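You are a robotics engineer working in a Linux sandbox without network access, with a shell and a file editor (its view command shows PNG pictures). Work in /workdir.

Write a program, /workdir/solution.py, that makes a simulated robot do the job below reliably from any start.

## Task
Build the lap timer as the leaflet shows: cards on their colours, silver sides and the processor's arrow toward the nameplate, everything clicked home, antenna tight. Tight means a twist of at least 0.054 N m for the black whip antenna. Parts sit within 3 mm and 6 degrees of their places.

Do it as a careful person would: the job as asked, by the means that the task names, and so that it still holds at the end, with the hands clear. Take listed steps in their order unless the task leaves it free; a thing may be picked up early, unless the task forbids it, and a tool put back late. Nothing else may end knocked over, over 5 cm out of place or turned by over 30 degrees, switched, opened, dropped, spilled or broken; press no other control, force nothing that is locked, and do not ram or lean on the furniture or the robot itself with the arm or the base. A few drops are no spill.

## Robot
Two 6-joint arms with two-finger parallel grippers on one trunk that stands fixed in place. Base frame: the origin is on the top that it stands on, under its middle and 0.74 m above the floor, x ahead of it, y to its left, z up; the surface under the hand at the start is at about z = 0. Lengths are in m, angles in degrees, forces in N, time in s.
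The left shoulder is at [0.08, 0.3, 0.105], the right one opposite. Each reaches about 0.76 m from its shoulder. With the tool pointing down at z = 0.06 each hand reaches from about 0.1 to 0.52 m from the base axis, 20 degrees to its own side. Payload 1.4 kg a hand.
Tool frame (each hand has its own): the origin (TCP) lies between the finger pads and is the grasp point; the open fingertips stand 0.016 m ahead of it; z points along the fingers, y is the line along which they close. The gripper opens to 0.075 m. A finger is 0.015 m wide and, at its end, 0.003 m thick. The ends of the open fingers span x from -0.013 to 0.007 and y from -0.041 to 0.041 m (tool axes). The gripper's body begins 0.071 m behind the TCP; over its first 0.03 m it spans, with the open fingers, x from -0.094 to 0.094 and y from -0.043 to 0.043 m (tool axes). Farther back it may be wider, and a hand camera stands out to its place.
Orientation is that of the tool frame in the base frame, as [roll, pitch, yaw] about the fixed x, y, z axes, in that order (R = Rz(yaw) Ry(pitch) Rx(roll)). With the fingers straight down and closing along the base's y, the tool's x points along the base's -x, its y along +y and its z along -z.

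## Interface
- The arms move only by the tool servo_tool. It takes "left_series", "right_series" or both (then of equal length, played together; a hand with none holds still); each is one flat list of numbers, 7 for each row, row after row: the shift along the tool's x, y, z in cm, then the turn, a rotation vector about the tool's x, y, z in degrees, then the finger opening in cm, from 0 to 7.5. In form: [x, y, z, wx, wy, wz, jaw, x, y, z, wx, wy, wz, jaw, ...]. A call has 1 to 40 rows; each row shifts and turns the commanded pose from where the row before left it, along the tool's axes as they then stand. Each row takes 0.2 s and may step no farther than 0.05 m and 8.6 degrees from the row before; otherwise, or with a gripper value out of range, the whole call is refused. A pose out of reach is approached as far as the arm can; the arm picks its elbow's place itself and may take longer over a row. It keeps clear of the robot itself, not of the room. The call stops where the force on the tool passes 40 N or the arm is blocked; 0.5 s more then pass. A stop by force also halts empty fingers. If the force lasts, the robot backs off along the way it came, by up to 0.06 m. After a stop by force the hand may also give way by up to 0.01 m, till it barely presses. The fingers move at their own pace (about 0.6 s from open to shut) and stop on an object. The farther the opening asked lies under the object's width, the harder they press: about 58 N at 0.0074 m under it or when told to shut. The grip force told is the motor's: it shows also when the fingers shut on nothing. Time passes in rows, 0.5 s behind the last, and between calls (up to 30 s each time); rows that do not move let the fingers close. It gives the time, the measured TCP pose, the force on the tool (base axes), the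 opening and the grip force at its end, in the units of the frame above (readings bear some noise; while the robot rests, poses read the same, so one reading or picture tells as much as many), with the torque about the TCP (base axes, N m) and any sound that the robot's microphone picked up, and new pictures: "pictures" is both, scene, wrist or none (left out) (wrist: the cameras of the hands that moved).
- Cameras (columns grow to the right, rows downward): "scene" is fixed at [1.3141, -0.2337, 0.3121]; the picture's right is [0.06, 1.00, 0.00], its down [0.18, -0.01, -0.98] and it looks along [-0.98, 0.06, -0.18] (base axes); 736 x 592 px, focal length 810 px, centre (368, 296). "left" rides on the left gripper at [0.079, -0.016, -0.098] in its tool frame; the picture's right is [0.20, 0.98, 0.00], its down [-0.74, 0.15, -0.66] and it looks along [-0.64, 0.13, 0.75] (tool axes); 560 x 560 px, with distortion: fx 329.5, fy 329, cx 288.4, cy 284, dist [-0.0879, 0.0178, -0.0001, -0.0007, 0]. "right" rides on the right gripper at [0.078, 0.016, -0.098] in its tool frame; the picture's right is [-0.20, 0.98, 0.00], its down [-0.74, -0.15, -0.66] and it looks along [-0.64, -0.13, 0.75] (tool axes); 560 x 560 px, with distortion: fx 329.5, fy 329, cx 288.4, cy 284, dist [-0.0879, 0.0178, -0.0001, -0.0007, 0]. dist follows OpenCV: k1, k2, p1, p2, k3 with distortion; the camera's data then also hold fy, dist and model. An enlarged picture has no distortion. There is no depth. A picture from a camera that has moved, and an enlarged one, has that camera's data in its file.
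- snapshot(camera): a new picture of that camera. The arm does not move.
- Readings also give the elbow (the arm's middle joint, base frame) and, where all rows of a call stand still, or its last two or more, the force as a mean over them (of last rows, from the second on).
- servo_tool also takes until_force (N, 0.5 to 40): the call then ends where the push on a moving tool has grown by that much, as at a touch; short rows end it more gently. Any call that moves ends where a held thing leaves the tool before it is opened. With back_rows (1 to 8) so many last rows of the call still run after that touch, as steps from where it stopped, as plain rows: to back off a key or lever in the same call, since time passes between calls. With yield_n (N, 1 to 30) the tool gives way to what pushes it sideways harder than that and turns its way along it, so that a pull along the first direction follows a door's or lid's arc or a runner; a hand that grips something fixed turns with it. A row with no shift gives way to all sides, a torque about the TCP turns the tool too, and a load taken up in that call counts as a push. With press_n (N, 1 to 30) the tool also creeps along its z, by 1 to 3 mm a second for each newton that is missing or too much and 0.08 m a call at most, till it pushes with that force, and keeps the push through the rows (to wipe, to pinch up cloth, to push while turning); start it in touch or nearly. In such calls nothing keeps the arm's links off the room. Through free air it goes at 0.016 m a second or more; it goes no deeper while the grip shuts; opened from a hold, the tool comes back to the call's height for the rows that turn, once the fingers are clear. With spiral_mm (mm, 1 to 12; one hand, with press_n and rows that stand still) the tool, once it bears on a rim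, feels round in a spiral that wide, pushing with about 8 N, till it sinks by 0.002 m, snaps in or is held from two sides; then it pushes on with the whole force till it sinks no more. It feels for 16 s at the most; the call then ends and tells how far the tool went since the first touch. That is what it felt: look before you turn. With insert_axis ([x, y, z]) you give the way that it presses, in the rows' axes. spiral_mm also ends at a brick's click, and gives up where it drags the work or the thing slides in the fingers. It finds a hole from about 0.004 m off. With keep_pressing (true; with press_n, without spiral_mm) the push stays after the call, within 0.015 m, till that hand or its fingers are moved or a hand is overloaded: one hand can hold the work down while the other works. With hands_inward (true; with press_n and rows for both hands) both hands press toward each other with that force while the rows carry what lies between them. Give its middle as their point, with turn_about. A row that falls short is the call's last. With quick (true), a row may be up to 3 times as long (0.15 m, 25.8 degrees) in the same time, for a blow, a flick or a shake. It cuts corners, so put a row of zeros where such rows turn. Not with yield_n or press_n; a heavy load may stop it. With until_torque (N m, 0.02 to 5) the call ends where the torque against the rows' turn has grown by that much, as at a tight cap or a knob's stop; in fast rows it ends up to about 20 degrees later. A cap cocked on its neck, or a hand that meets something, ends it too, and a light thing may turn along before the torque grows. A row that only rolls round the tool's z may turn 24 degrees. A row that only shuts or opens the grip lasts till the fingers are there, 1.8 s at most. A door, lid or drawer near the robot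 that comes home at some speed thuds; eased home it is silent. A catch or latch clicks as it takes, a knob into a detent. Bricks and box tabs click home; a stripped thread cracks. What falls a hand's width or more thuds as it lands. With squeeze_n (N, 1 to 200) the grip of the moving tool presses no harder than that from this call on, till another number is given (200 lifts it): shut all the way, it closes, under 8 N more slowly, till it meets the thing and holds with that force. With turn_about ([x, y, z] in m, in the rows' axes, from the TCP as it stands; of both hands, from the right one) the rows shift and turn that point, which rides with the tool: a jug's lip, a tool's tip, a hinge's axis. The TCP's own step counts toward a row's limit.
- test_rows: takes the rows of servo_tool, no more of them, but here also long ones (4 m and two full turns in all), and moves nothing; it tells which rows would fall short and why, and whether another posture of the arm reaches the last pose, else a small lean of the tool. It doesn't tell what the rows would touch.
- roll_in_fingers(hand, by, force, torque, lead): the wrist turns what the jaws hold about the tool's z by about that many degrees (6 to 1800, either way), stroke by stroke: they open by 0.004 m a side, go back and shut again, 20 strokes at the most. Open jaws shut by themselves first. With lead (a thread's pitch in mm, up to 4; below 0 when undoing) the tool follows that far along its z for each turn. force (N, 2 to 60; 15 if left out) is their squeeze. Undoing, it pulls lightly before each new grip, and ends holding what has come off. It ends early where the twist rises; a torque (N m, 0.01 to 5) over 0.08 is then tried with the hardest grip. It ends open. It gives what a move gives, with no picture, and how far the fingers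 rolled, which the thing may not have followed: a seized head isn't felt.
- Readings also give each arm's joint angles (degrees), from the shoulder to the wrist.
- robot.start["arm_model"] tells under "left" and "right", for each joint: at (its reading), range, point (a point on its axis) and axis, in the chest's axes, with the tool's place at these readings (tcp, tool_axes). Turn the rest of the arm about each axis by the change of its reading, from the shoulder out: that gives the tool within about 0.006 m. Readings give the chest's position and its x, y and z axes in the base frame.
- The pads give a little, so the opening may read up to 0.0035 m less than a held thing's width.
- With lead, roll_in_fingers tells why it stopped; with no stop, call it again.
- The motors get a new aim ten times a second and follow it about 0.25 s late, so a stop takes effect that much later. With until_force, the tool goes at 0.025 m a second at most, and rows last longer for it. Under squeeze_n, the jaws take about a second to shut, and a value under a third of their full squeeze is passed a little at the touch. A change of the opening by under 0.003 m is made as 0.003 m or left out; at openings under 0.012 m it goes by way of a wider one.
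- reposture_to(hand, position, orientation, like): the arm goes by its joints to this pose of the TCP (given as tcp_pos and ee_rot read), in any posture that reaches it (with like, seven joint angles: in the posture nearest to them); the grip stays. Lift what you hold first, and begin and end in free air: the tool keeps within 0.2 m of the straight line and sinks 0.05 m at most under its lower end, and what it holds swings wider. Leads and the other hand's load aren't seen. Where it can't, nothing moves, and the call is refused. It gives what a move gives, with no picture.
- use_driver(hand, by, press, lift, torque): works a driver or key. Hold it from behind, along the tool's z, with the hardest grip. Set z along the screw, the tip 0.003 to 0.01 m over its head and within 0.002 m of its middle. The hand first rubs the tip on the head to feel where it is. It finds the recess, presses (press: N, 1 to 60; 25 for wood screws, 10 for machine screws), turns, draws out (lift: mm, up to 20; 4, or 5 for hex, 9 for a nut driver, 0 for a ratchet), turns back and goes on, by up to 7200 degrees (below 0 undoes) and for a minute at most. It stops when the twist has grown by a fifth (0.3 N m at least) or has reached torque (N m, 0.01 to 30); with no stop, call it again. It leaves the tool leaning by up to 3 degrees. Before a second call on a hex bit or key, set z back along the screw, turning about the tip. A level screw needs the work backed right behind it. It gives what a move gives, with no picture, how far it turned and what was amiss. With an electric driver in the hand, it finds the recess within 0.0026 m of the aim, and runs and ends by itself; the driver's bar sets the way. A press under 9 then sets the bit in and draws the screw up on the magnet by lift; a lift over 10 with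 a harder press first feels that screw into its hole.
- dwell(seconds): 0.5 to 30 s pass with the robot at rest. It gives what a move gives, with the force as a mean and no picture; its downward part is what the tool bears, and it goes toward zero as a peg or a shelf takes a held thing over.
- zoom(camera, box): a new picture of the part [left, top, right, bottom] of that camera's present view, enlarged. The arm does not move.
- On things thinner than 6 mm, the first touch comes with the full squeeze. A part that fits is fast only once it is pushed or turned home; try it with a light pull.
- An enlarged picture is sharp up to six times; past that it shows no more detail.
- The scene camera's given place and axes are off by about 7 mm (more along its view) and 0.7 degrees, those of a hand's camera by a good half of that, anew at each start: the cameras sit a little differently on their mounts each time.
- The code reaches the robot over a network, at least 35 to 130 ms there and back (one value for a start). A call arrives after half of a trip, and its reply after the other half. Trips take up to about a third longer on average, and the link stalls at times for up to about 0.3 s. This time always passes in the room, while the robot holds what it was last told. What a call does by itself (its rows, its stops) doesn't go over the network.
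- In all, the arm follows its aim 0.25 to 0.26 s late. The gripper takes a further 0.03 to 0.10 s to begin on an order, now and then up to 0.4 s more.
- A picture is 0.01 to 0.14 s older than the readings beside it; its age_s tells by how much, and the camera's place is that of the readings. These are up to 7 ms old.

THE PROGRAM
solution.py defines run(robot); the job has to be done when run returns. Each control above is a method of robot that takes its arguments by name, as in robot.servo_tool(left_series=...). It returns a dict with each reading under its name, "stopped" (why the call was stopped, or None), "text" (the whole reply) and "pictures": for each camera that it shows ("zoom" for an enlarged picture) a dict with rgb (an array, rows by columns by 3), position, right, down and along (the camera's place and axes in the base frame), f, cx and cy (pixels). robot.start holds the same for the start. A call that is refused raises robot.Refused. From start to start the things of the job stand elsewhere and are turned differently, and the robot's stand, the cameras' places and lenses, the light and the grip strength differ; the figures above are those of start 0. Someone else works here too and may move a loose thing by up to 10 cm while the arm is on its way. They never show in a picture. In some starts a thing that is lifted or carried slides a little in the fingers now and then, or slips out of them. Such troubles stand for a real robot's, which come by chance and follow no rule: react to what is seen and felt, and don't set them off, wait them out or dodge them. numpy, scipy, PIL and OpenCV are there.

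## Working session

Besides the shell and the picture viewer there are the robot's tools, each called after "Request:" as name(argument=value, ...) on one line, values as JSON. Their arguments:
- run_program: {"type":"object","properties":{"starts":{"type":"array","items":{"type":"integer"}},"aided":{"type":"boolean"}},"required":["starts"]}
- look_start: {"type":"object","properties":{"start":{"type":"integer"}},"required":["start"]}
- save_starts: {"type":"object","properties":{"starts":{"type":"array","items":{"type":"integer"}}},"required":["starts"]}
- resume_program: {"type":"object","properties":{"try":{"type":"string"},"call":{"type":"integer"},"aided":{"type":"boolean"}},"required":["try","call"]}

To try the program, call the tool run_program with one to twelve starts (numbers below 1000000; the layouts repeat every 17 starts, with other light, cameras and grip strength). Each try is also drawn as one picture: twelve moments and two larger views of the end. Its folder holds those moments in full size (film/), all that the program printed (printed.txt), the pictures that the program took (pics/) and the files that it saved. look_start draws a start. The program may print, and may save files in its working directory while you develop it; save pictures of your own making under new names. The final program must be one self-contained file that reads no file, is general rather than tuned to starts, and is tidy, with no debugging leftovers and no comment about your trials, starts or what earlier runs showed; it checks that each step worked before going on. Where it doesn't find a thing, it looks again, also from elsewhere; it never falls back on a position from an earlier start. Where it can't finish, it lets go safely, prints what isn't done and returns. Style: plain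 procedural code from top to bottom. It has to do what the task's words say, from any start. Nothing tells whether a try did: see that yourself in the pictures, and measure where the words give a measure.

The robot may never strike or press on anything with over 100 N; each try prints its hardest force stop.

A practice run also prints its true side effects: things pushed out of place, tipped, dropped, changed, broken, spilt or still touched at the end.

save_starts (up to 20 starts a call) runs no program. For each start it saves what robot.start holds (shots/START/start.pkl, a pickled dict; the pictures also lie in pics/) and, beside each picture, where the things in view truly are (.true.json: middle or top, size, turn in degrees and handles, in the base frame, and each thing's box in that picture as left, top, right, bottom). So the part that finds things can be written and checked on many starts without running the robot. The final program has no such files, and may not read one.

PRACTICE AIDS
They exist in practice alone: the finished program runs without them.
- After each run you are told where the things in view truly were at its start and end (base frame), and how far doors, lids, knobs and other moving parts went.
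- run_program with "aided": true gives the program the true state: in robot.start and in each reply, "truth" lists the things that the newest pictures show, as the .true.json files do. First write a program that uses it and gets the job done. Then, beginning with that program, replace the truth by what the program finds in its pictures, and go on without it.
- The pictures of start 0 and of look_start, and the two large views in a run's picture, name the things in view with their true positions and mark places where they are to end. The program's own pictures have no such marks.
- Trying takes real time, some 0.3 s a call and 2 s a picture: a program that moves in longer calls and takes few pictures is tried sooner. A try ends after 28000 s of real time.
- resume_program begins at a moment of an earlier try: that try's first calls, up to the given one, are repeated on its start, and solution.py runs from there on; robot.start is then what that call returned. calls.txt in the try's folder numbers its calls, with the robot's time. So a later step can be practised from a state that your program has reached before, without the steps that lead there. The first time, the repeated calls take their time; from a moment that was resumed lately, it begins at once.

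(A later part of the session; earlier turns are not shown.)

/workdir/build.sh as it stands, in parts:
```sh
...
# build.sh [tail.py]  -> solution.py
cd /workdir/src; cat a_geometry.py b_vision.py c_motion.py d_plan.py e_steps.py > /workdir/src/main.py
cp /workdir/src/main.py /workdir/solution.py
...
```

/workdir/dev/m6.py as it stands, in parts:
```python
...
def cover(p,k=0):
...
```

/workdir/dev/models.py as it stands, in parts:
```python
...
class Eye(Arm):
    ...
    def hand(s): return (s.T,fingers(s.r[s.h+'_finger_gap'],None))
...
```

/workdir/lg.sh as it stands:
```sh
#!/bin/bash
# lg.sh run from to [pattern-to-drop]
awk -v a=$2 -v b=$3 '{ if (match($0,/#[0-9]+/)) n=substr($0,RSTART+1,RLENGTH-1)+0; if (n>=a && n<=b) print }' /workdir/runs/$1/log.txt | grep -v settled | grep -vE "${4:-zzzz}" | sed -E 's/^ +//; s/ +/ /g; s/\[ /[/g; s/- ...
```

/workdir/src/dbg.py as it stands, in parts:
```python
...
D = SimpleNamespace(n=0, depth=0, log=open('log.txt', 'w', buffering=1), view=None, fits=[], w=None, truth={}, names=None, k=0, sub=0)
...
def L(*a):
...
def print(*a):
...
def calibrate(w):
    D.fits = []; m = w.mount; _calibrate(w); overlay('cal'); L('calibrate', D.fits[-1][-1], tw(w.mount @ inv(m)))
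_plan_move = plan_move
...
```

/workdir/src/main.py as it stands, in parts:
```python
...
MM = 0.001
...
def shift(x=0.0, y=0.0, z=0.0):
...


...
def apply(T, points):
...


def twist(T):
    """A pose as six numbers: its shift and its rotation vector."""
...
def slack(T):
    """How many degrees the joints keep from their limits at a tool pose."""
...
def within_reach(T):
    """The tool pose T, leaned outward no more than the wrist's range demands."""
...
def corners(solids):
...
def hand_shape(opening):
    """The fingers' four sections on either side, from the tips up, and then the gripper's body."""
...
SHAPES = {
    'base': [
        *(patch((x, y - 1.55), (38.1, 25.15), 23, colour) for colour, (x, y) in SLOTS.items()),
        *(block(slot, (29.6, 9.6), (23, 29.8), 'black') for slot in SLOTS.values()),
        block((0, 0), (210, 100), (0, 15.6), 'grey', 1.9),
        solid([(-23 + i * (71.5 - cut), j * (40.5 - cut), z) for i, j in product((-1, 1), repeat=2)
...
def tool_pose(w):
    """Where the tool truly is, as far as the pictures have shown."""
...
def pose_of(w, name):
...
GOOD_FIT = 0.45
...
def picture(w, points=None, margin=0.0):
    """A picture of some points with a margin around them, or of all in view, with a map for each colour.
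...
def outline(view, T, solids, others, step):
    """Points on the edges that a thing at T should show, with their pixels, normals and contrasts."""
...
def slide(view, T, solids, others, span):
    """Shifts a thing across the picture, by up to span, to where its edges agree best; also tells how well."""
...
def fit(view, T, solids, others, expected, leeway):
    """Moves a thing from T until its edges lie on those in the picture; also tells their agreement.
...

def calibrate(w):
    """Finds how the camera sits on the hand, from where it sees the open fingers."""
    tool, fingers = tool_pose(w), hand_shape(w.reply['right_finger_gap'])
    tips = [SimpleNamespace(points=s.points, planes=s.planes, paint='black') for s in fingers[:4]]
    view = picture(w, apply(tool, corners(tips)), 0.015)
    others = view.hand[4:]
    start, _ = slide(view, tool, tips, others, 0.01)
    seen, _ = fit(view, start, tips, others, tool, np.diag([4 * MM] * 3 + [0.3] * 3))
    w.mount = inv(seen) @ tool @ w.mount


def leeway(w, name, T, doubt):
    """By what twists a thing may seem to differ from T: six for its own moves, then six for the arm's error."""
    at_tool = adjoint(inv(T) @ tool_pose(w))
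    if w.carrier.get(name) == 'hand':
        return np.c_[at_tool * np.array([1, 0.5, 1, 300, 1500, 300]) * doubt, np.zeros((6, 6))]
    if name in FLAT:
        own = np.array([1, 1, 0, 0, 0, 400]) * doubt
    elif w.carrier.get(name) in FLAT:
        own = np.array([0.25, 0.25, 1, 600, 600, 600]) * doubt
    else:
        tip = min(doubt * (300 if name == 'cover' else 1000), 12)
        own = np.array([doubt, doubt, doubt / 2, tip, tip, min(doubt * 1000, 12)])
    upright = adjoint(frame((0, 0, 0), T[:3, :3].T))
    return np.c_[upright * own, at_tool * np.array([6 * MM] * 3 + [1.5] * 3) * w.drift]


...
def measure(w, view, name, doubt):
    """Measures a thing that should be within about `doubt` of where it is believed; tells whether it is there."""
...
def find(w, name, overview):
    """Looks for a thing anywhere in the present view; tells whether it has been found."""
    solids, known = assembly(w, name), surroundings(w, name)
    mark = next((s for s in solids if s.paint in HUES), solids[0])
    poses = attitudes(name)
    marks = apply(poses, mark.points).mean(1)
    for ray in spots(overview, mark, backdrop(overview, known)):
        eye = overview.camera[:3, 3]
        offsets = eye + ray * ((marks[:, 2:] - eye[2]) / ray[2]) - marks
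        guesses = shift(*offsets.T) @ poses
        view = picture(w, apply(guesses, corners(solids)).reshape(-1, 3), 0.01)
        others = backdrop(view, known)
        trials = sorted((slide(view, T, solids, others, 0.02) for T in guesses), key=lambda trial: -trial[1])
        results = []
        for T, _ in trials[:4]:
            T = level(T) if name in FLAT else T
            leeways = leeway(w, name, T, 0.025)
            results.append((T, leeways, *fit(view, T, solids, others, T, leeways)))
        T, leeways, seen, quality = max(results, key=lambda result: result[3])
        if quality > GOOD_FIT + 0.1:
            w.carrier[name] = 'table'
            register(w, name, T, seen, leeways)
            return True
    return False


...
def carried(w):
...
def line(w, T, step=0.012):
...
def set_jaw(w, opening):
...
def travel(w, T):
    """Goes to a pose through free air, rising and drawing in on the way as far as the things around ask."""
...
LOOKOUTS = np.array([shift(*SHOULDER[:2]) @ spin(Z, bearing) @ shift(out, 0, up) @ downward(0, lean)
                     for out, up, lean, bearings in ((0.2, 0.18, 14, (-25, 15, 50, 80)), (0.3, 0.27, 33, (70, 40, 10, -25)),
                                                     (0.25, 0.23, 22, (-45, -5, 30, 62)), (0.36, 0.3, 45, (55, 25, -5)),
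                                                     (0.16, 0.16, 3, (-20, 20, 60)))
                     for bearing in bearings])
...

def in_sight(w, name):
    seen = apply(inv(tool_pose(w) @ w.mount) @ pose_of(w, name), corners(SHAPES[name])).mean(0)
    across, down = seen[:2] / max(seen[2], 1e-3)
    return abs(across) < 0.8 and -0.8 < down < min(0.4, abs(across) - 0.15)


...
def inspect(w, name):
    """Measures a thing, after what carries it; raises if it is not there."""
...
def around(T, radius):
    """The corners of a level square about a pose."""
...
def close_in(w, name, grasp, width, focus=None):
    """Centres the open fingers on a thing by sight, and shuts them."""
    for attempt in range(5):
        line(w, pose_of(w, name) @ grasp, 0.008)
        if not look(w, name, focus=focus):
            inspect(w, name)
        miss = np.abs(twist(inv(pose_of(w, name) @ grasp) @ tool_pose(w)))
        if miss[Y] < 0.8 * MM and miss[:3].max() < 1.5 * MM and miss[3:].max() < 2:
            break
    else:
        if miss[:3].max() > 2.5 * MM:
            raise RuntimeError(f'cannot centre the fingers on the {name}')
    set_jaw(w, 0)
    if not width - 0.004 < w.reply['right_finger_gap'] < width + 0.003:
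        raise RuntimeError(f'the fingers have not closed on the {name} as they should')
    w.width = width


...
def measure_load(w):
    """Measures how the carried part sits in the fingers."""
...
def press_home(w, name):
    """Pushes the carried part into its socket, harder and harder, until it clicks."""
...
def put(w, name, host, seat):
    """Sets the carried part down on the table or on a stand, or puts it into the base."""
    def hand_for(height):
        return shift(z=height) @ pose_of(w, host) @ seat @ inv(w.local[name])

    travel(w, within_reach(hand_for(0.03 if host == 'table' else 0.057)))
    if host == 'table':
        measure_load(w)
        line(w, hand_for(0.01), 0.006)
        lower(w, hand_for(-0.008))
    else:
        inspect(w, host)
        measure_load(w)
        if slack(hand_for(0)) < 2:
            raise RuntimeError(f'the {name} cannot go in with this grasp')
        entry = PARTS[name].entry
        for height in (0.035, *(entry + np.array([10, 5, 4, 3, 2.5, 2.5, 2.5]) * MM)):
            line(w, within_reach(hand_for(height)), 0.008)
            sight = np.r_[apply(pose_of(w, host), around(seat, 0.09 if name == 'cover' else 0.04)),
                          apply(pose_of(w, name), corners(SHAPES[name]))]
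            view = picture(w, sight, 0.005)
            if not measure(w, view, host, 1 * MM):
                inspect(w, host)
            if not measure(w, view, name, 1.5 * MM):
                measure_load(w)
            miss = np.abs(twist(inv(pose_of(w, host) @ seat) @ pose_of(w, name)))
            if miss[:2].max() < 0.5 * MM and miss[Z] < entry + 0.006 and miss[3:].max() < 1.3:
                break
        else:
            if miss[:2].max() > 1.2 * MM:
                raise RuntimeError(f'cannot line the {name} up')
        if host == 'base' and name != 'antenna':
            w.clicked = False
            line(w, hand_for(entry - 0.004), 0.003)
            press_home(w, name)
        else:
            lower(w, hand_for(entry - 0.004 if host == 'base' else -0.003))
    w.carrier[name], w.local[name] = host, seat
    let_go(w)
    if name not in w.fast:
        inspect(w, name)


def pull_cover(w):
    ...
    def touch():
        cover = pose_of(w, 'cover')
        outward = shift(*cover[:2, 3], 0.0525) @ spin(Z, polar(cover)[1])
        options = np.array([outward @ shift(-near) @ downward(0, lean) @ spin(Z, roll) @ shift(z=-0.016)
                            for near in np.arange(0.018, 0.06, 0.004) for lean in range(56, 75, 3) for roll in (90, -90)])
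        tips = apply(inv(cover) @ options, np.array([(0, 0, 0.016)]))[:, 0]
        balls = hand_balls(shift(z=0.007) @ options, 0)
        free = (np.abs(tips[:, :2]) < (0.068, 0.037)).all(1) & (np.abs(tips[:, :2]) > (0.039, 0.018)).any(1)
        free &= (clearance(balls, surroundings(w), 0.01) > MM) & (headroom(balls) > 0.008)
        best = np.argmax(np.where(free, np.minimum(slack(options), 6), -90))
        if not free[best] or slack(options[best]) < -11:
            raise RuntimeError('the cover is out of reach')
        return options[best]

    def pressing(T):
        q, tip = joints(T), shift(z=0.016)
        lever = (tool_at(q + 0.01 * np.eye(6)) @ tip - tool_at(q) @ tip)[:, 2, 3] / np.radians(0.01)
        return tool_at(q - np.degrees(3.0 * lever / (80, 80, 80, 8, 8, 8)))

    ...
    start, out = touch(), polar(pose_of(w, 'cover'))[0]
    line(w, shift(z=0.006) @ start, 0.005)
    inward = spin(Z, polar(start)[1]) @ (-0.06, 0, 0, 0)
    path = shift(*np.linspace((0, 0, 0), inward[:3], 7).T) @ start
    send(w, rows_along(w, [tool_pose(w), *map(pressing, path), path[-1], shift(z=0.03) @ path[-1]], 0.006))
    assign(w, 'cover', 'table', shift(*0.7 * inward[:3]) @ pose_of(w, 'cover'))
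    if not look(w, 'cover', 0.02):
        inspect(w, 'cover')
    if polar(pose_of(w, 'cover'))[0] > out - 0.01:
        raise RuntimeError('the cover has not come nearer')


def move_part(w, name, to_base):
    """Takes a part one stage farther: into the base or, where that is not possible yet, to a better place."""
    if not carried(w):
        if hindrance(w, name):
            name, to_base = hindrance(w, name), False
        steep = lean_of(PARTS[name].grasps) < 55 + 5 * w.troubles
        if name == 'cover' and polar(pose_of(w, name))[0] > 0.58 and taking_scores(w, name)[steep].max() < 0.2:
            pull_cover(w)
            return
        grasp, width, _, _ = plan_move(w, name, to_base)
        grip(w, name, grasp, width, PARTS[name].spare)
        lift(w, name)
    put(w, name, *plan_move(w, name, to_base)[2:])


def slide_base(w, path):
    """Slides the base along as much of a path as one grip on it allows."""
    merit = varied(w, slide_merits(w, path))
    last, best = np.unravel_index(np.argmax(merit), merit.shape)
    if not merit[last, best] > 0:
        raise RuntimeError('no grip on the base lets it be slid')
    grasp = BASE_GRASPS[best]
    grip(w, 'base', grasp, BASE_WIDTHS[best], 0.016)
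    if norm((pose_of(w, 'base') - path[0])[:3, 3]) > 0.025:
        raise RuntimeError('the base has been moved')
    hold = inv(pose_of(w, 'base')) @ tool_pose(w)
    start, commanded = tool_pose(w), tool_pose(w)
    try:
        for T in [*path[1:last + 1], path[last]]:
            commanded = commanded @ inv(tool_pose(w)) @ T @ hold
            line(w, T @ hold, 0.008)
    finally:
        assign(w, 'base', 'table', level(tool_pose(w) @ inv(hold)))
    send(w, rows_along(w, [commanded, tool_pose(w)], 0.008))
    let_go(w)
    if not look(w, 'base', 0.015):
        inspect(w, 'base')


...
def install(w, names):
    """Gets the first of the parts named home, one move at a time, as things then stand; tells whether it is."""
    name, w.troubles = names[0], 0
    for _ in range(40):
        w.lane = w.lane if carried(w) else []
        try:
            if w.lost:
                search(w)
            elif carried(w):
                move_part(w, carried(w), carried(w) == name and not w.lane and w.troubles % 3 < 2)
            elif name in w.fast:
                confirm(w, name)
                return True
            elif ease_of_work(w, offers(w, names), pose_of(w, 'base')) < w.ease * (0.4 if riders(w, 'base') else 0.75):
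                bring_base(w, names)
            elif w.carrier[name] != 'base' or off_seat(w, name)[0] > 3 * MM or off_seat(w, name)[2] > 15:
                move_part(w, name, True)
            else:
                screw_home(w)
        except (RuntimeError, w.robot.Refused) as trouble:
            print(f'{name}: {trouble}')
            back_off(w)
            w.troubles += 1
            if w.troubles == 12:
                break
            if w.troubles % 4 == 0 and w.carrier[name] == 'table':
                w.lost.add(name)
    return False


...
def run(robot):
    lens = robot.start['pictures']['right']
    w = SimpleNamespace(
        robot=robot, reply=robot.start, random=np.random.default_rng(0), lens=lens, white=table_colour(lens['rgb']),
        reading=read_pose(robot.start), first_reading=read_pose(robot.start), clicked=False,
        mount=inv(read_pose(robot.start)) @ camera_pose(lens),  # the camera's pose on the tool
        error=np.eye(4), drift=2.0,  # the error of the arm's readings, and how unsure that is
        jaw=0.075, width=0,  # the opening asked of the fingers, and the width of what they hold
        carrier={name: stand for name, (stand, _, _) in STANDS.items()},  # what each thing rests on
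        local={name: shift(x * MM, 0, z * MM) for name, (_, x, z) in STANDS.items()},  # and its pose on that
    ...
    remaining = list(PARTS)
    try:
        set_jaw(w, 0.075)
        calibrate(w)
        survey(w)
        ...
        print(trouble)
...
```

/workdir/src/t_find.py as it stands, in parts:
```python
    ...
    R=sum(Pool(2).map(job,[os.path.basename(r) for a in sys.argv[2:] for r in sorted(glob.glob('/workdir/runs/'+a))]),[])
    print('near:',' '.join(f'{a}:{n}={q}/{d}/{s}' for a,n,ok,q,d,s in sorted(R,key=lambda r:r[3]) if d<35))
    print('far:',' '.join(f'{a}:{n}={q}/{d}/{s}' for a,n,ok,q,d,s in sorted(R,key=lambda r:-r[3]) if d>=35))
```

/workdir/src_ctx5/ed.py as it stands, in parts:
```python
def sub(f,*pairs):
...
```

View /workdir/pics/m.png

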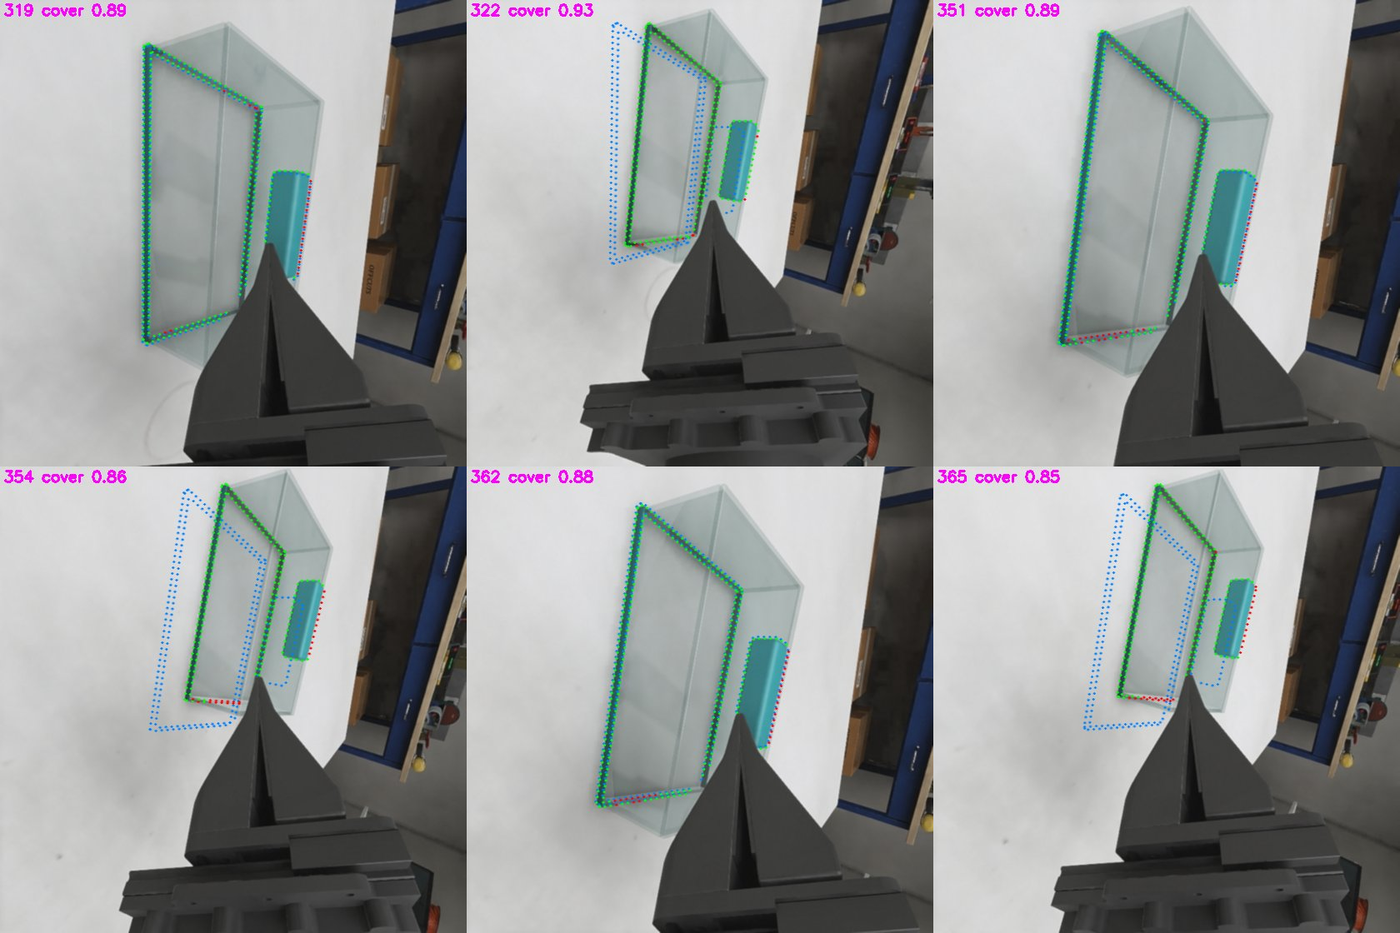

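```bash
cd /workdir; ./lg.sh 027_start16 366 440 '^ *#[0-9]+ t' | cut -c1-170 | head -70; grep -A3 "plan_move cover" runs/02[57]*/log.txt | grep grasp | sed -E 's/runs.//; s/.log.txt-//; s/ +/ /g' | cut -c1-120
```

```text
>move_part ('cover', True) @368
>pull_cover 
>travel (622,-99,103 h110 s124) 
#371 look cover d5 dr0.82 q 0.91 OK [0.2 -0.5 -0.2 -0.2 -0.1 0.2] | err [-10.1 16.3 0 ] yaw -176.8 tilt 0.0/0
#373 look cover d5 dr0.65 q 0.87 OK [-0.5 -0.2 0.7 0.1 0.1 -0.1] | err [-10.1 15.9 0 ] yaw -176.8 tilt 0.0/0
#376 look cover d20 dr0.69 q 0.73 0.91 OK [18.6 -23.3 0.1 0.1 0 -0.9] | err [-11.6 14.6 0 ] yaw -177.7 tilt 0.0/0
>move_part ('cover', True) @376
>plan_move cover 
grasp [0 8.7 68 ] lean 60 z[0 -8.7 -5 ] w55 -> table (468,-131,0 h130 s0)
>grip cover 
>travel (626,-66,90 h158 s120) 
#381 look cover d5 dr1.00 q 0.84 OK [1.8 0.4 -6.2 1.1 1.6 0.3] | err [-10.8 15.7 0 ] yaw -177.5 tilt 0.0/0
#383 look cover d1 dr0.70 q 0.74 0.73 OK [-2.1 -2.6 0.4 -0.1 0.2 -0.1] | err [-10.7 15.5 0 ] yaw -177.6 tilt 0.0/0
>close_in cover 
#385 look cover d1 dr0.56 q 0.65 0.77 OK [-3.6 1.6 -6.1 0.5 0.6 -0.3] | err [-10.8 15.3 0 ] yaw -177.7 tilt 0.0/0
#387 look cover d1 dr0.34 q 0.64 0.63 0.74 0.67 0.75 0.72 0.73 OK [2.5 -1.3 6.2 -0.2 -0.7 -0.1] | err [-10.4 15.7 0 ] yaw -177.8 tilt 0.0/0
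#389 look cover d1 dr0.21 q 0.73 0.72 OK [0.7 -0.2 0.2 0 0 0 ] | err [-10.3 15.9 0 ] yaw -177.8 tilt 0.0/0
#391 look cover d1 dr0.17 q 0.72 0.72 OK [-0.1 0 -0.1 0 0 -0.1] | err [-10.3 15.8 0 ] yaw -177.9 tilt 0.0/0
#393 look cover d1 dr0.16 q 0.73 0.73 OK [0 0 0 0 0 0] | err [-10.3 15.8 0 ] yaw -177.9 tilt 0.0/0
PRINT cover: cannot centre the fingers on the cover
>back_off 
>let_go 
>search @396
>travel (386,-148,300 h-155 s135) 
#400 look leaflet d4 dr1.00 q 0.62 0.71 OK [-2.3 9.7 11.3 1.2 -0.5 -1.1] | err [-18.7 5.8 -0.5] yaw 1.7 tilt 0.0/0
#403 find cover q 0.34 0.18 0.23 0.31 0.39 0.96 0.81 0.35 FOUND (665,-91,0 h68 s0) | err [-14.1 9.5 0 ] yaw -177.9 tilt 0.0/0
>move_part ('cover', True) @403
>plan_move cover 
grasp [0 8.7 68 ] lean 60 z[0 -8.7 -5 ] w55 -> table (453,-112,0 h134 s0)
>grip cover 
>travel (621,-73,90 h158 s120) 
#407 look cover d5 dr1.00 q 0.86 OK [5.2 -3.9 -4.2 -0.2 1.3 0.5] | err [-11.8 11.1 0 ] yaw -177.6 tilt 0.0/0
#409 look cover d1 dr0.73 q 0.76 OK [-0.8 -1.7 0.4 -0.2 0.1 0 ] | err [-11.7 11.1 0 ] yaw -177.6 tilt 0.0/0
>close_in cover 
#411 look cover d1 dr0.54 q 0.74 0.74 OK [-0.3 -0.7 -0.3 0.3 0 -0.4] | err [-11.7 11 0 ] yaw -177.8 tilt 0.0/0
>lift cover 
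#415 look cover d2 dr0.40 q 0.66 0.66 OK [0.7 0.9 -0.4 0 -0.2 0.1] | inbase est [376 -36.8 39.7] true [382.5 -28.5 39 ] yaw 28.4/-151.0 tilt 1.9/2
>plan_move cover 
grasp [-0.4 9.8 67.3] lean 60 z[0 -8.7 -4.9] w55 -> table (440,-73,0 h93 s0)
>put cover 
>travel (430,-74,97 h-176 s120) 
#419 look cover d2 dr1.00 q 0.72 0.73 OK [0 0 0 0 0 0] | inbase est [216.7 121 63.3] true [223 127.8 66 ] yaw 53.0/-126.0 tilt 0.5/1
>let_go 
#426 look cover d5 dr1.00 q 0.89 OK [2.7 -2 -2.5 0 -0.4 0.1] | err [-15.2 2.8 0 ] yaw -178.1 tilt 0.0/0
>move_part ('cover', True) @426
>plan_move cover 
grasp [0 1.3 72.9] lean 8 z[0 -1.3 -9.9] w55 -> base (-23,0,16 h0 s0)
>grip cover 
>travel (434,-73,118 h-177 s171) 
#431 look cover d5 dr1.00 q 0.16 0.92 OK [-2 -5.6 19.8 0.2 -1.2 -1 ] | err [-13 2.1 0 ] yaw -178.9 tilt 0.0/0
#433 look cover d1 dr0.65 q 0.93 OK [1 0.1 0.8 0 -0.1 0 ] | err [-13 2.1 0 ] yaw -178.9 tilt 0.0/0
>close_in cover 
#435 look cover d1 dr0.49 q 0.93 OK [-0.2 -0.3 0 -0.1 0 0 ] | err [-13 2.1 0 ] yaw -178.9 tilt 0.0/0
#437 look cover d1 dr0.33 q 0.93 OK [0.1 -0.1 0.6 -0.1 0 0 ] | err [-13 2.1 0 ] yaw -178.9 tilt 0.0/0
#439 look cover d1 dr0.21 q 0.94 OK [0.1 -0.1 -0.1 0 0 0 ] | err [-13 2.2 0 ] yaw -178.9 tilt 0.0/0
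025_start3 grasp [ 0. -0. 73.] lean 0 z[ -0. 0. -10.] w13 -> base (-23,0,16 h0 s0)
025_start3 grasp [-0.3 0.3 72.2] lean 0 z[ -0. -0. -10.] w13 -> base (-23,0,16 h0 s0)
025_start4 grasp [ 0. 9.2 66.8] lean 68 z[-0. -9.2 -3.8] w55 -> table (519,-148,0 h77 s0)
025_start4 grasp [-0.7 9.1 66.4] lean 68 z[-0. -9.2 -3.8] w55 -> table (527,-139,0 h76 s0)
025_start4 grasp [ 0. 7.1 70.1] lean 45 z[-0. -7.1 -7.1] w55 -> table (492,-121,0 h39 s0)
025_start4 grasp [ 0.3 9.4 69.1] lean 45 z[-0. -7. -7.1] w55 -> table (507,-119,0 h44 s0)
025_start4 grasp [ 0. 1.3 72.9] lean 7 z[-0. -1.3 -9.9] w55 -> base (-23,0,16 h180 s0)
025_start4 grasp [ 1. 2.3 71.7] lean 8 z[-0.1 -1.4 -9.9] w55 -> base (-23,0,16 h180 s0)
027_start11 grasp [ 0. 1.3 72.9] lean 8 z[-0. -1.3 -9.9] w55 -> base (-23,0,16 h180 s0)
027_start11 grasp [ 1.3 -0. 72.9] lean 8 z[-1.3 0. -9.9] w13 -> base (-23,0,16 h0 s0)
027_start11 grasp [ 1.3 0.5 72.7] lean 7 z[-1.3 0. -9.9] w13 -> base (-23,0,16 h0 s0)
027_start12 grasp [-7.9 0. 69.1] lean 52 z[ 7.9 0. -6.1] w13 -> table (341,-28,0 h-13 s0)
027_start12 grasp [-7.9 0. 69.1] lean 52 z[ 7.9 0. -6.1] w13 -> table (290,-13,0 h-3 s0)
027_start12 grasp [-7.9 0. 69.1] lean 52 z[ 7.9 0. -6.1] w13 -> table (313,-17,0 h-10 s0)
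027_start12 grasp [-7.9 0.1 67.5] lean 52 z[ 7.9 0. -6.2] w13 -> table (342,-18,0 h-6 s0)
027_start12 grasp [-0. 0. 73.] lean 0 z[ 0. 0. -10.] w13 -> base (-23,0,16 h0 s0)
027_start12 grasp [-1.3 0. 72.9] lean 8 z[ 1.3 0. -9.9] w13 -> base (-23,0,16 h0 s0)
027_start12 grasp [ 0.2 0.9 73.9] lean 6 z[ 1. -0. -9.9] w13 -> base (-23,0,16 h0 s0)
027_start12 grasp [-0.3 3.2 84.3] lean 6 z[ 1. 0.2 -9.9] w13 -> base (-23,0,16 h180 s0)
027_start12 grasp [ 0.3 0.8 74.3] lean 6 z[ 1. 0.3 -9.9] w13 -> table (345,-8,0 h3 s0)
027_start12 grasp [-0. -2.6 72.7] lean 15 z[ 0. 2.6 -9.7] w55 -> base (-23,0,16 h180 s0)
027_start12 grasp [ 0.3 -3.5 71.1] lean 16 z[ 0. 2.7 -9.6] w55 -> base (-23,0,16 h180 s0)
027_start13 grasp [ 0. 7.9 69.1] lean 52 z[-0. -7.9 -6.1] w55 -> table (472,-278,0 h13 s0)
027_start13 grasp [ 0.4 7. 69.4] lean 52 z[ 0. -7.9 -6.1] w55 -> table (548,-231,0 h80 s0)
027_start13 grasp [ 0. 2.6 72.7] lean 15 z[-0. -2.6 -9.7] w55 -> base (-23,0,16 h0 s0)
027_start13 grasp [-0.3 3.4 73.1] lean 16 z[ 0. -2.7 -9.6] w55 -> base (-23,0,16 h0 s0)
027_start15 grasp [ 7.9 -0. 69.1] lean 52 z[-7.9 0. -6.1] w13 -> table (486,-311,0 h-137 s0)
027_start15 grasp [ 8.8 0.4 69.1] lean 52 z[-7.9 -0. -6.1] w13 -> table (464,-335,0 h-139 s0)
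027_start15 grasp [ 1.3 -0. 72.9] lean 8 z[-1.3 0. -9.9] w13 -> base (-23,0,16 h180 s0)
027_start15 grasp [ 1.5 0.4 71.8] lean 8 z[-1.3 -0. -9.9] w13 -> base (-23,0,16 h180 s0)
027_start16 grasp [-1.3 0. 72.9] lean 8 z[ 1.3 0. -9.9] w13 -> base (-23,0,16 h0 s0)
027_start16 grasp [ 0. 8.7 68. ] lean 60 z[-0. -8.7 -5. ] w55 -> table (468,-131,0 h130 s0)
027_start16 grasp [ 0. 8.7 68. ] lean 60 z[-0. -8.7 -5. ] w55 -> table (453,-112,0 h134 s0)
027_start16 grasp [-0.4 9.8 67.3] lean 60 z[ 0. -8.7 -4.9] w55 -> table (440,-73,0 h93 s0)
027_start16 grasp [ 0. 1.3 72.9] lean 8 z[-0. -1.3 -9.9] w55 -> base (-23,0,16 h0 s0)
027_start16 grasp [-1. 0.5 74.6] lean 8 z[-0. -1.4 -9.9] w55 -> base (-23,0,16 h0 s0)
027_start7 grasp [-2.6 0. 72.7] lean 15 z[ 2.6 0. -9.7] w13 -> table (279,-274,0 h91 s0)
027_start7 grasp [-2.2 -0.3 72.8] lean 15 z[ 2.6 0. -9.7] w13 -> table (279,-336,0 h-96 s0)
027_start7 grasp [-5. 0. 71.7] lean 30 z[ 5. 0. -8.7] w13 -> table (498,-49,0 h92 s0)
027_start7 grasp [ 1.3 -0. 72.9] lean 8 z[-1.3 0. -9.9] w13 -> base (-23,0,16 h0 s0)
027_start7 grasp [ 0.8 0.3 72.1] lean 8 z[-1.4 0. -9.9] w13 -> base (-23,0,16 h0 s0)
027_start8 grasp [-5. 0. 71.7] lean 30 z[ 5. 0. -8.7] w13 -> table (586,-380,0 h-10 s0)
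027_start8 grasp [-4.2 -0.7 72.5] lean 30 z[ 5. -0. -8.7] w13 -> table (608,-370,0 h18 s0)
027_start8 grasp [-5. 0. 71.7] lean 30 z[ 5. 0. -8.7] w13 -> base (-23,0,16 h180 s0)
027_start8 grasp [-3.8 0.3 70.7] lean 30 z[ 5. 0.1 -8.7] w13 -> base (-23,0,16 h180 s0)
027_start9 grasp [-8.7 0. 68. ] lean 60 z[ 8.7 0. -5. ] w13 -> table (422,-36,0 h-36 s0)
027_start9 grasp [-8. -0.2 68.6] lean 60 z[ 8.7 -0. -5. ] w13 -> table (450,-4,0 h103 s0)
027_start9 grasp [-3.8 0. 72.2] lean 22 z[ 3.8 0. -9.2] w13 -> base (-23,0,16 h0 s0)
027_start9 grasp [-3.5 0.3 72.5] lean 22 z[ 3.8 -0.1 -9.2] w13 -> base (-23,0,16 h0 s0)
```

```bash
cd /workdir/src; cp -r ../src ../src_ctx6 2>/dev/null; cat ed.py; cat > /tmp/e1.py <<'EOF'
from ed import sub
import re
s=open('b_vision.py').read()
i=s.index('def calibrate(w):'); j=s.index('def leeway(w')
open('b_vision.py','w').write(s[:i]+s[j:])
sub('b_vision.py',
"""        T, leeways, seen, quality = max(results, key=lambda result: result[3])
        if quality > GOOD_FIT + 0.1:
""","""        T, leeways, seen, quality = max(results, key=lambda result: result[3])
        unhidden, whole = (len(outline(view, seen, solids, scene, 9).points) for scene in (others, []))
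        if quality * min(1, 1.5 * unhidden / (whole + 1)) > GOOD_FIT + 0.1:
""")
sub('c_motion.py',
"""def in_sight(w, name):""",
'''def calibrate(w):
    """Finds how the camera sits on the hand, from where it sees the open fingers against the bare table."""
    w.jaw, sightings = 0.075, []
    for T in LOOKOUTS[[15, 16, 0, 1, 2]]:
        travel(w, T)
        tool, fingers = tool_pose(w), hand_shape(w.reply['right_finger_gap'])
        tips = [SimpleNamespace(points=s.points, planes=s.planes, paint='black') for s in fingers[:4]]
        view = picture(w, apply(tool, corners(tips)), 0.015)
        start, _ = slide(view, tool, tips, view.hand[4:], 0.01)
        seen, quality = fit(view, start, tips, view.hand[4:], tool, np.diag([4 * MM] * 3 + [0.3] * 3))
        sightings.append((quality, inv(seen) @ tool @ w.mount))
        if quality > 0.78:
            break
    w.mount = max(sightings, key=lambda sighting: sighting[0])[1]


def in_sight(w, name):''')
sub('e_steps.py',
"""    for attempt in range(5):
        line(w, pose_of(w, name) @ grasp, 0.008)
""","""    for lenience in np.linspace(1, 2.5, 7):
        line(w, pose_of(w, name) @ grasp, 0.008)
""",
"""        if miss[Y] < 0.8 * MM and miss[:3].max() < 1.5 * MM and miss[3:].max() < 2:
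            break
    else:
        if miss[:3].max() > 2.5 * MM:
            raise RuntimeError(f'cannot centre the fingers on the {name}')
""","""        if (miss < lenience * np.array([1.5 * MM, 0.8 * MM, 1.5 * MM, 2, 2, 2])).all():
            break
    else:
        raise RuntimeError(f'cannot centre the fingers on the {name}')
""",
"""    def hand_for(height):
        return shift(z=height) @ pose_of(w, host) @ seat @ inv(w.local[name])

""","""    def hand_for(height):
        return shift(z=height) @ pose_of(w, host) @ seat @ inv(w.local[name])

    def offset():
        sight = np.r_[apply(pose_of(w, host), around(seat, 0.09 if name == 'cover' else 0.04)),
                      apply(pose_of(w, name), corners(SHAPES[name]))]
        view = picture(w, sight, 0.005)
        if not measure(w, view, host, 1 * MM):
            inspect(w, host)
        if not measure(w, view, name, 1.5 * MM):
            measure_load(w)
        return np.abs(twist(inv(pose_of(w, host) @ seat) @ pose_of(w, name)))

""",
"""        for height in (0.035, *(entry + np.array([10, 5, 4, 3, 2.5, 2.5, 2.5]) * MM)):
            line(w, within_reach(hand_for(height)), 0.008)
            sight = np.r_[apply(pose_of(w, host), around(seat, 0.09 if name == 'cover' else 0.04)),
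                          apply(pose_of(w, name), corners(SHAPES[name]))]
            view = picture(w, sight, 0.005)
            if not measure(w, view, host, 1 * MM):
                inspect(w, host)
            if not measure(w, view, name, 1.5 * MM):
                measure_load(w)
            miss = np.abs(twist(inv(pose_of(w, host) @ seat) @ pose_of(w, name)))
            if miss[:2].max() < 0.5 * MM and miss[Z] < entry + 0.006 and miss[3:].max() < 1.3:
                break
        else:
            if miss[:2].max() > 1.2 * MM:
                raise RuntimeError(f'cannot line the {name} up')
        if host == 'base' and name != 'antenna':
            w.clicked = False
            line(w, hand_for(entry - 0.004), 0.003)
            press_home(w, name)
""","""        heights = (0.035, *(entry + np.array([10, 5, 4, 3, 3, 3, 3, 3, 3, 3]) * MM))
        for height, lenience in zip(heights, np.linspace(0.6, 2.6, len(heights))):
            line(w, within_reach(hand_for(height)), 0.008)
            miss = offset()
            if miss[:2].max() < lenience * 0.5 * MM and miss[Z] < entry + 0.006 and miss[3:].max() < lenience * 1.3:
                break
        else:
            raise RuntimeError(f'cannot line the {name} up')
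        if host == 'base' and name != 'antenna':
            w.clicked = False
            line(w, hand_for(entry - 0.004), 0.003)
            if not w.clicked and offset()[:2].max() > 2.2 * MM:
                raise RuntimeError(f'the {name} has missed the mouth of its socket')
            press_home(w, name)
""",
"outward = shift(*cover[:2, 3], 0.0525)","outward = shift(*cover[:2, 3], 0.051)",
"np.degrees(3.0 * lever","np.degrees(4.0 * lever",
"[0] > out - 0.01:","[0] > out - 0.006:",
"< 55 + 5 * w.troubles","< 62 + 5 * w.troubles",
"""            if w.troubles % 4 == 0 and w.carrier[name] == 'table':
                w.lost.add(name)
""","""            if w.troubles % 4 == 0 and not carried(w):
                w.lost.add(name if w.carrier[name] == 'table' else w.carrier[name])
""",
"""        set_jaw(w, 0.075)
        calibrate(w)""","""        calibrate(w)""",
"    start, commanded = tool_pose(w), tool_pose(w)\n","    commanded = tool_pose(w)\n")
sub('dbg.py',"L('calibrate', D.fits[-1][-1], tw","L('calibrate', [round(float(f[-1]), 2) for f in D.fits], tw")
EOF
PYTHONPATH=. python3 /tmp/e1.py; ../build.sh dbg.py; OMP_NUM_THREADS=1 python3 t_find.py 'parts stand' '02[57]_start*' | cut -c1-600;  python3 - <<'EOF'
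import main as m
for i in (15,16,0,1,2): print(m.LOOKOUTS[i][:3,3], m.slack(m.LOOKOUTS[i]))
EOF
cat t_plan.py
```

```text
def sub(f,*pairs):
    s=open('/workdir/src/'+f).read()
    for a,b in zip(pairs[::2],pairs[1::2]):
        assert s.count(a)==1,(f,a,s.count(a))
        s=s.replace(a,b)
    open('/workdir/src/'+f,'w').write(s)
1617 /workdir/solution.py
near: 5_3:28=0.82/16/0 5_2:15=0.88/11/0 7_8:18=0.88/13/0 7_15:17=0.91/11/0 7_16:25=0.91/11/0 5_1:26=0.92/9/0 7_7:18=0.92/23/0 5_4:17=0.93/5/0 7_10:20=0.93/7/0 7_13:26=0.93/4/0 5_5:23=0.94/4/0 5_6:23=0.94/6/0 7_12:23=0.94/16/0 7_9:23=0.94/4/0
far: 7_11:33=0.64/273/0 5_6:8=0.46/871/0 7_11:8=0.39/1047/0 7_12:15=0.36/304/0 5_5:15=0.35/365/0 5_1:18=0.34/208/0 5_6:16=0.34/353/0 7_13:19=0.32/317/0 5_3:16=0.31/255/0 5_3:6=0.27/464/0 7_10:13=0.24/359/0 7_16:15=0.24/273/0 5_4:8=0.17/653/0 7_8:8=0.17/814/1 5_1:8=0.15/787/1 7_11:22=0.13/295/0 7_16:9=0.12/804/0 7_9:8=0.12/811/0 7_13:8=0.11/749/1 7_12:7=0.1/727/0
[ 0.21035082 -0.35472322  0.16      ] 4.5572683080733185
[ 0.21035082 -0.24527678  0.16      ] 4.5572683080733185
[ 0.24126156 -0.38452365  0.18      ] 10.412385837198642
[ 0.25318517 -0.24823619  0.18      ] 10.412385837198642
[ 0.18855752 -0.14679111  0.18      ] 10.412385837198642
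"""kinematic mock: whole flow with perfect sight. usage: t_plan.py v|q layout..."""
import pickle,sys,time,json,glob,numpy as np,traceback
import main as m
from types import SimpleNamespace as NS
from scipy.spatial.transform import Rotation
np.set_printoptions(precision=1,suppress=True,linewidth=200)
NAMES={'base':'timer base','card stand':'receiver stand','parts stand':'small parts stand','leaflet':'leaflet','processor':'purple processor board','cover':'clear cover'}
def pp(T): return f"({T[0,3]*1000:.0f},{T[1,3]*1000:.0f},{T[2,3]*1000:.0f} h{m.heading(T):.0f} s{m.slant(T):.0f} r{m.polar(T)[0]*1000:.0f})"
O={k:getattr(m,k) for k in dir(m) if callable(getattr(m,k))}
def world(n):
    w,t=pickle.load(open(f'/workdir/pics/w{n}.pkl','rb'))
    w.error=np.eye(4); w.lost=set(); w.reading=m.read_pose(w.reply); w.clicked=False; w.ease=0.55; w.troubles=0; w.fast=set()
    for k,v in NAMES.items():
        old=w.local.get(k); pts=m.corners(m.SHAPES[k]); c=(pts.min(0)+pts.max(0))/2
        T=m.spin(2,t[v]['yaw'])
        if t[v]['tilt']>2 and old is not None and n!=5: T=m.frame((0,0,0),old[:3,:3])
        T=m.shift(*t[v]['centre'][:2]-m.apply(T,c[None])[0,:2],-m.apply(T,pts)[:,2].min())@T
        w.carrier[k]='table'; w.local[k]=T
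    return w
def test(n,verbose):
    w=world(n); S=NS(cmd=m.read_pose(w.reply),width=0,strokes=0,calls=0,rows=0,pics=0,worst=(1,''),ctx='',minslack=(99,''))
    class Refused(Exception): pass
    def servo_tool(right_series,**o):
        rows=np.array(right_series).reshape(-1,7); S.calls+=1; S.rows+=len(rows)
        for r in rows:
            assert np.linalg.norm(r[:3])<=5 and np.linalg.norm(r[3:6])<=(24 if abs(r[3])+abs(r[4])+np.linalg.norm(r[:3])<1e-3 else 8.6),r
            S.cmd=S.cmd@m.untwist(r[:6]*(.01,.01,.01,1,1,1))
            sl=m.slack(S.cmd)
            if sl<S.minslack[0]: S.minslack=(round(float(sl),1),S.ctx)
        T=m.tool_at(np.clip(m.joints(S.cmd),m.LOWEST,m.HIGHEST)); S.cmd=T
        S.strokes+='until_torque' in o
        return {**w.reply,'right_tcp_pos':T[:3,3],'right_ee_rot':Rotation.from_matrix(T[:3,:3]).as_euler('xyz',degrees=True),'right_finger_gap':max(rows[-1,6]/100,S.width if rows[-1,6]==0 else 0),
           'heard':'snap' if o.get('press_n',0)>9 else '','stopped':'torque' if 'until_torque' in o and S.strokes>3 else None}
    w.robot=NS(servo_tool=servo_tool,Refused=Refused)
    def look(w,name,doubt=0,focus=None):
        S.pics+=1
        if name=='antenna' and w.carrier[name]=='base': w.local[name]=m.PARTS[name].seats[0]
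        return True
    m.look=look; m.picture=lambda *a:None; m.measure=lambda *a:True
    def close_in(w,name,grasp,width,focus=None): S.width=width; return O['close_in'](w,name,grasp,width,focus)
    def let_go(w): S.width=0; return O['let_go'](w)
    m.close_in=close_in; m.let_go=let_go
    ev=[]
    def E(s):
        ev.append(s)
        if verbose: print('   ',s)
    def put(w,name,host,seat):
        S.ctx='put '+name; g=np.linalg.inv(w.local[name])
        E(f"put {name} lean{np.degrees(np.arcsin(g[2,0])):.0f}/{m.lean_of(g):.0f} w{w.width*1000:.0f} {host}"+(pp(seat) if host=='table' else '')); return O['put'](w,name,host,seat)
    def grip(w,name,grasp,*a):
        S.ctx='grip '+name
        if verbose: E(f"grip {name} {grasp[:3,3]*1000} lean{m.lean_of(m.pose_of(w,name)@grasp):.0f} at {pp(m.pose_of(w,name))}")
        return O['grip'](w,name,grasp,*a)
    def slide_base(w,path):
        O['slide_base'](w,path); E(f"slide {len(path)} {pp(path[0])}->{pp(m.pose_of(w,'base'))} goal {pp(path[-1])}")
    def pull_cover(w):
        S.ctx='pull'; O['pull_cover'](w); E('pull '+pp(m.pose_of(w,'cover')))
    m.put=put; m.grip=grip; m.slide_base=slide_base; m.pull_cover=pull_cover; m.print=lambda *a:E('!!'+' '.join(map(str,a)))
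    t0=time.time(); rem=list(m.PARTS)
    try:
        while rem and m.install(w,rem): rem.pop(0)
        m.withdraw(w)
    except Exception: traceback.print_exc()
    print(n,'left',rem,'%.0fs'%(time.time()-t0),'calls',S.calls,'rows',S.rows,'pics',S.pics,'slack',S.minslack)
    if not verbose: print('    '+'; '.join(e for e in ev if not (e.startswith('put') and e.endswith('base') and int(e.split('/')[1].split()[0])<=8 and (' w8 ' in e or 'card' not in e))))
if __name__=='__main__':
    for i in map(int,sys.argv[2:]): test(i,sys.argv[1]=='v')
```

```bash
cd /workdir/src; PYTHONPATH=. python3 - <<'EOF'
from ed import sub
sub('c_motion.py',"for T in LOOKOUTS[[15, 16, 0, 1, 2]]:","for T in LOOKOUTS[:4]:")
s=open('t_find.py').read().replace("f'{a}:{n}={q}/{d}/{s}'","f'{a}:{n}={q}{\"*\" if ok else \"\"}/{d}'"); open('t_find.py','w').write(s)
EOF
../build.sh dbg.py; for n in 'parts stand' 'card stand' base leaflet processor cover; do echo $n; OMP_NUM_THREADS=1 python3 t_find.py "$n" '02[57]_start*' | cut -c1-420; done
```

```text
1617 /workdir/solution.py
parts stand
near: 5_3:28=0.82*/16 5_2:15=0.88*/11 7_8:18=0.88*/13 7_15:17=0.91*/11 7_16:25=0.91*/11 5_1:26=0.92*/9 7_7:18=0.92*/23 5_4:17=0.93*/5 7_10:20=0.93*/7 7_13:26=0.93*/4 5_5:23=0.94*/4 5_6:23=0.94*/6 7_12:23=0.94*/16 7_9:23=0.94*/4
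far: 7_11:33=0.64/273 5_6:8=0.46/871 7_11:8=0.39/1047 7_12:15=0.36/304 5_5:15=0.35/365 5_1:18=0.34/208 5_6:16=0.34/353 7_13:19=0.32/317 5_3:16=0.31/255 5_3:6=0.27/464 7_10:13=0.24/359 7_16:15=0.24/273 5_4:8=0.17/653 7_8:8=0.17/814 5_1:8=0.15/787 7_11:22=0.13/295 7_16:9=0.12/804 7_9:8=0.12/811 7_13:8=0.11/749 7_12:7=0.1/727
card stand
near: 7_11:30=0.35/30 7_12:14=0.58*/12 7_8:17=0.62*/6 5_1:17=0.69*/6 7_9:14=0.71*/3 7_13:16=0.76*/3 7_10:12=0.78*/7 5_2:13=0.84*/3 7_11:38=0.85*/19 5_5:13=0.86*/3 5_4:16=0.87*/11 5_6:15=0.87*/4 5_3:26=0.89*/11 7_15:15=0.89*/11 7_7:16=0.89*/22 7_16:14=0.9*/8
far: 7_11:7=0.38/455 5_3:13=0.31/397 7_15:6=0.27/242 7_16:7=0.2/182 5_1:6=0.18/290 7_11:20=0.16/242 5_5:6=0.13/620 7_13:6=0.12/526 5_4:6=0.11/510 7_9:6=0.11/528 5_2:6=0.1/561 7_10:6=0.1/562 7_12:6=0.1/599 5_6:6=0.09/609 7_7:6=0.09/582 7_8:6=0.09/537
base
near: 7_11:19=0.3/16 7_16:5=0.57*/27 7_11:29=0.59*/6 7_15:12=0.63*/20 7_7:24=0.65*/16 5_6:61=0.66*/3 5_5:12=0.67*/15 5_6:14=0.67*/9 7_13:14=0.67*/9 5_1:14=0.71*/20 7_10:11=0.71*/20 7_8:16=0.73*/18 7_8:119=0.73*/25 5_2:12=0.74*/14 7_10:180=0.74*/9 7_9:13=0.75*/8 5_4:24=0.77*/3 7_7:165=0.79*/24 7_12:12=0.81*/24 5_3:5=0.88*/13
far: 7_11:5=0.29/225 7_7:13=0.21/415 5_2:5=0.18/492 5_6:5=0.18/569 7_7:5=0.18/688 7_9:5=0.18/633 7_15:5=0.17/581 5_1:5=0.16/543 5_4:14=0.16/462 7_10:5=0.16/691 7_12:5=0.15/642 7_13:5=0.15/719 5_5:5=0.14/684 7_8:5=0.14/758 5_4:5=0.12/468
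leaflet
near: 7_15:18=0.68*/11 7_16:16=0.69*/21 7_7:19=0.7*/29 7_8:19=0.7*/30 7_10:14=0.72*/9 7_13:20=0.74*/12 5_1:19=0.75*/15 5_2:16=0.76*/21 5_3:30=0.76*/22 5_5:16=0.76*/29 7_9:15=0.79*/7 5_4:18=0.8*/11 5_6:17=0.81*/5 7_12:16=0.82*/18 7_11:12=0.89*/8
far: 7_13:9=0.36/547 5_3:18=0.34/246 5_6:10=0.14/996 7_8:11=0.13/996 7_10:7=0.11/813 7_7:7=0.11/923 5_5:8=0.1/989 7_12:8=0.1/814 7_9:9=0.1/981 5_4:10=0.09/879 7_15:8=0.09/887 5_2:8=0.08/883 7_16:10=0.07/896 5_1:10=0.06/883
processor
near: 5_5:24=0.58*/11 7_10:15=0.59*/5 7_9:17=0.76*/8 5_1:20=0.8*/9 5_1:252=0.83*/8 5_3:21=0.83*/2 5_4:19=0.83*/3 7_11:24=0.86*/23 7_13:27=0.86*/3 7_16:18=0.86*/9 7_7:25=0.86*/34 7_8:20=0.88*/14 5_6:24=0.89*/4 7_15:19=0.89*/11 5_2:23=0.9*/9 7_12:18=0.9*/11
far: 
cover
near: 5_6:37=0.69*/9 7_9:24=0.74*/10 7_13:28=0.81*/6 7_15:26=0.81*/4 7_9:325=0.81*/10 5_3:8=0.82*/17 7_12:24=0.83*/8 7_11:287=0.86*/5 7_8:26=0.87*/19 7_16:313=0.89*/22 5_1:27=0.9*/12 5_4:25=0.9*/9 7_11:14=0.9*/2 5_4:360=0.91*/3 7_10:21=0.91*/8 7_16:401=0.91*/14 7_7:8=0.92*/31
far: 7_16:19=0.34/362 5_5:30=0.32/341 5_6:31=0.32/328 5_2:24=0.31/476 7_8:12=0.12/182
```

```bash
cd /workdir/src; (OMP_NUM_THREADS=1 python3 t_plan.py q 0 3 9 > /tmp/a.txt &  OMP_NUM_THREADS=1 python3 t_plan.py q 11 12 16 > /tmp/b.txt; wait); cat /tmp/a.txt /tmp/b.txt | cut -c1-700
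```

```text
0 left [] 6s calls 250 rows 1336 pics 89 slack (3.8, 'grip base')
    slide 16 (485,-108,0 h91 s0 r466)->(345,-308,0 h31 s0 r285) goal (345,-308,0 h31 s0 r285); put yellow card lean-15/15 w8 base; put cover lean-45/45 w13 table(481,-151,0 h157 s0 r447)
3 left [] 23s calls 221 rows 1272 pics 83 slack (6.0, 'put antenna')
    slide 4 (277,-200,0 h-179 s0 r239)->(317,-180,0 h166 s0 r284) goal (317,-180,0 h166 s0 r284); put log stick lean-22/22 w9 base; put antenna lean-52/52 w10 base
9 left [] 7s calls 266 rows 1657 pics 98 slack (5.1, 'grip cover')
    slide 18 (506,-45,0 h180 s0 r514)->(406,-265,0 h90 s0 r348) goal (406,-265,0 h90 s0 r348); put processor lean-15/15 w36 base; pull (730,1,0 h-99 s0 r734); pull (691,-16,0 h-99 s0 r692); pull (653,-34,0 h-99 s0 r650); put cover lean-60/60 w55 table(398,-45,0 h-28 s0 r424)
11 left [] 2s calls 204 rows 1087 pics 79 slack (6.5, 'put antenna')
    put log stick lean-23/23 w9 base; put antenna lean-45/45 w10 base
12 left [] 4s calls 253 rows 1574 pics 95 slack (3.4, 'grip antenna')
    slide 10 (539,-25,0 h88 s0 r552)->(379,-205,0 h88 s0 r333) goal (379,-205,0 h88 s0 r333); put processor lean-15/15 w30 base; pull (719,-110,0 h63 s0 r686); pull (678,-121,0 h63 s0 r644); put cover lean-60/60 w55 table(304,-10,0 h172 s0 r379)
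16 left [] 5s calls 255 rows 1425 pics 95 slack (3.5, 'put antenna')
    slide 12 (518,-217,0 h7 s0 r465)->(338,-297,0 h37 s0 r278) goal (338,-297,0 h37 s0 r278); pull (723,-82,0 h-104 s0 r698); pull (683,-95,0 h-104 s0 r656); put cover lean-60/60 w55 table(509,-99,0 h-7 s0 r493); put cover lean-15/15 w13 base
```

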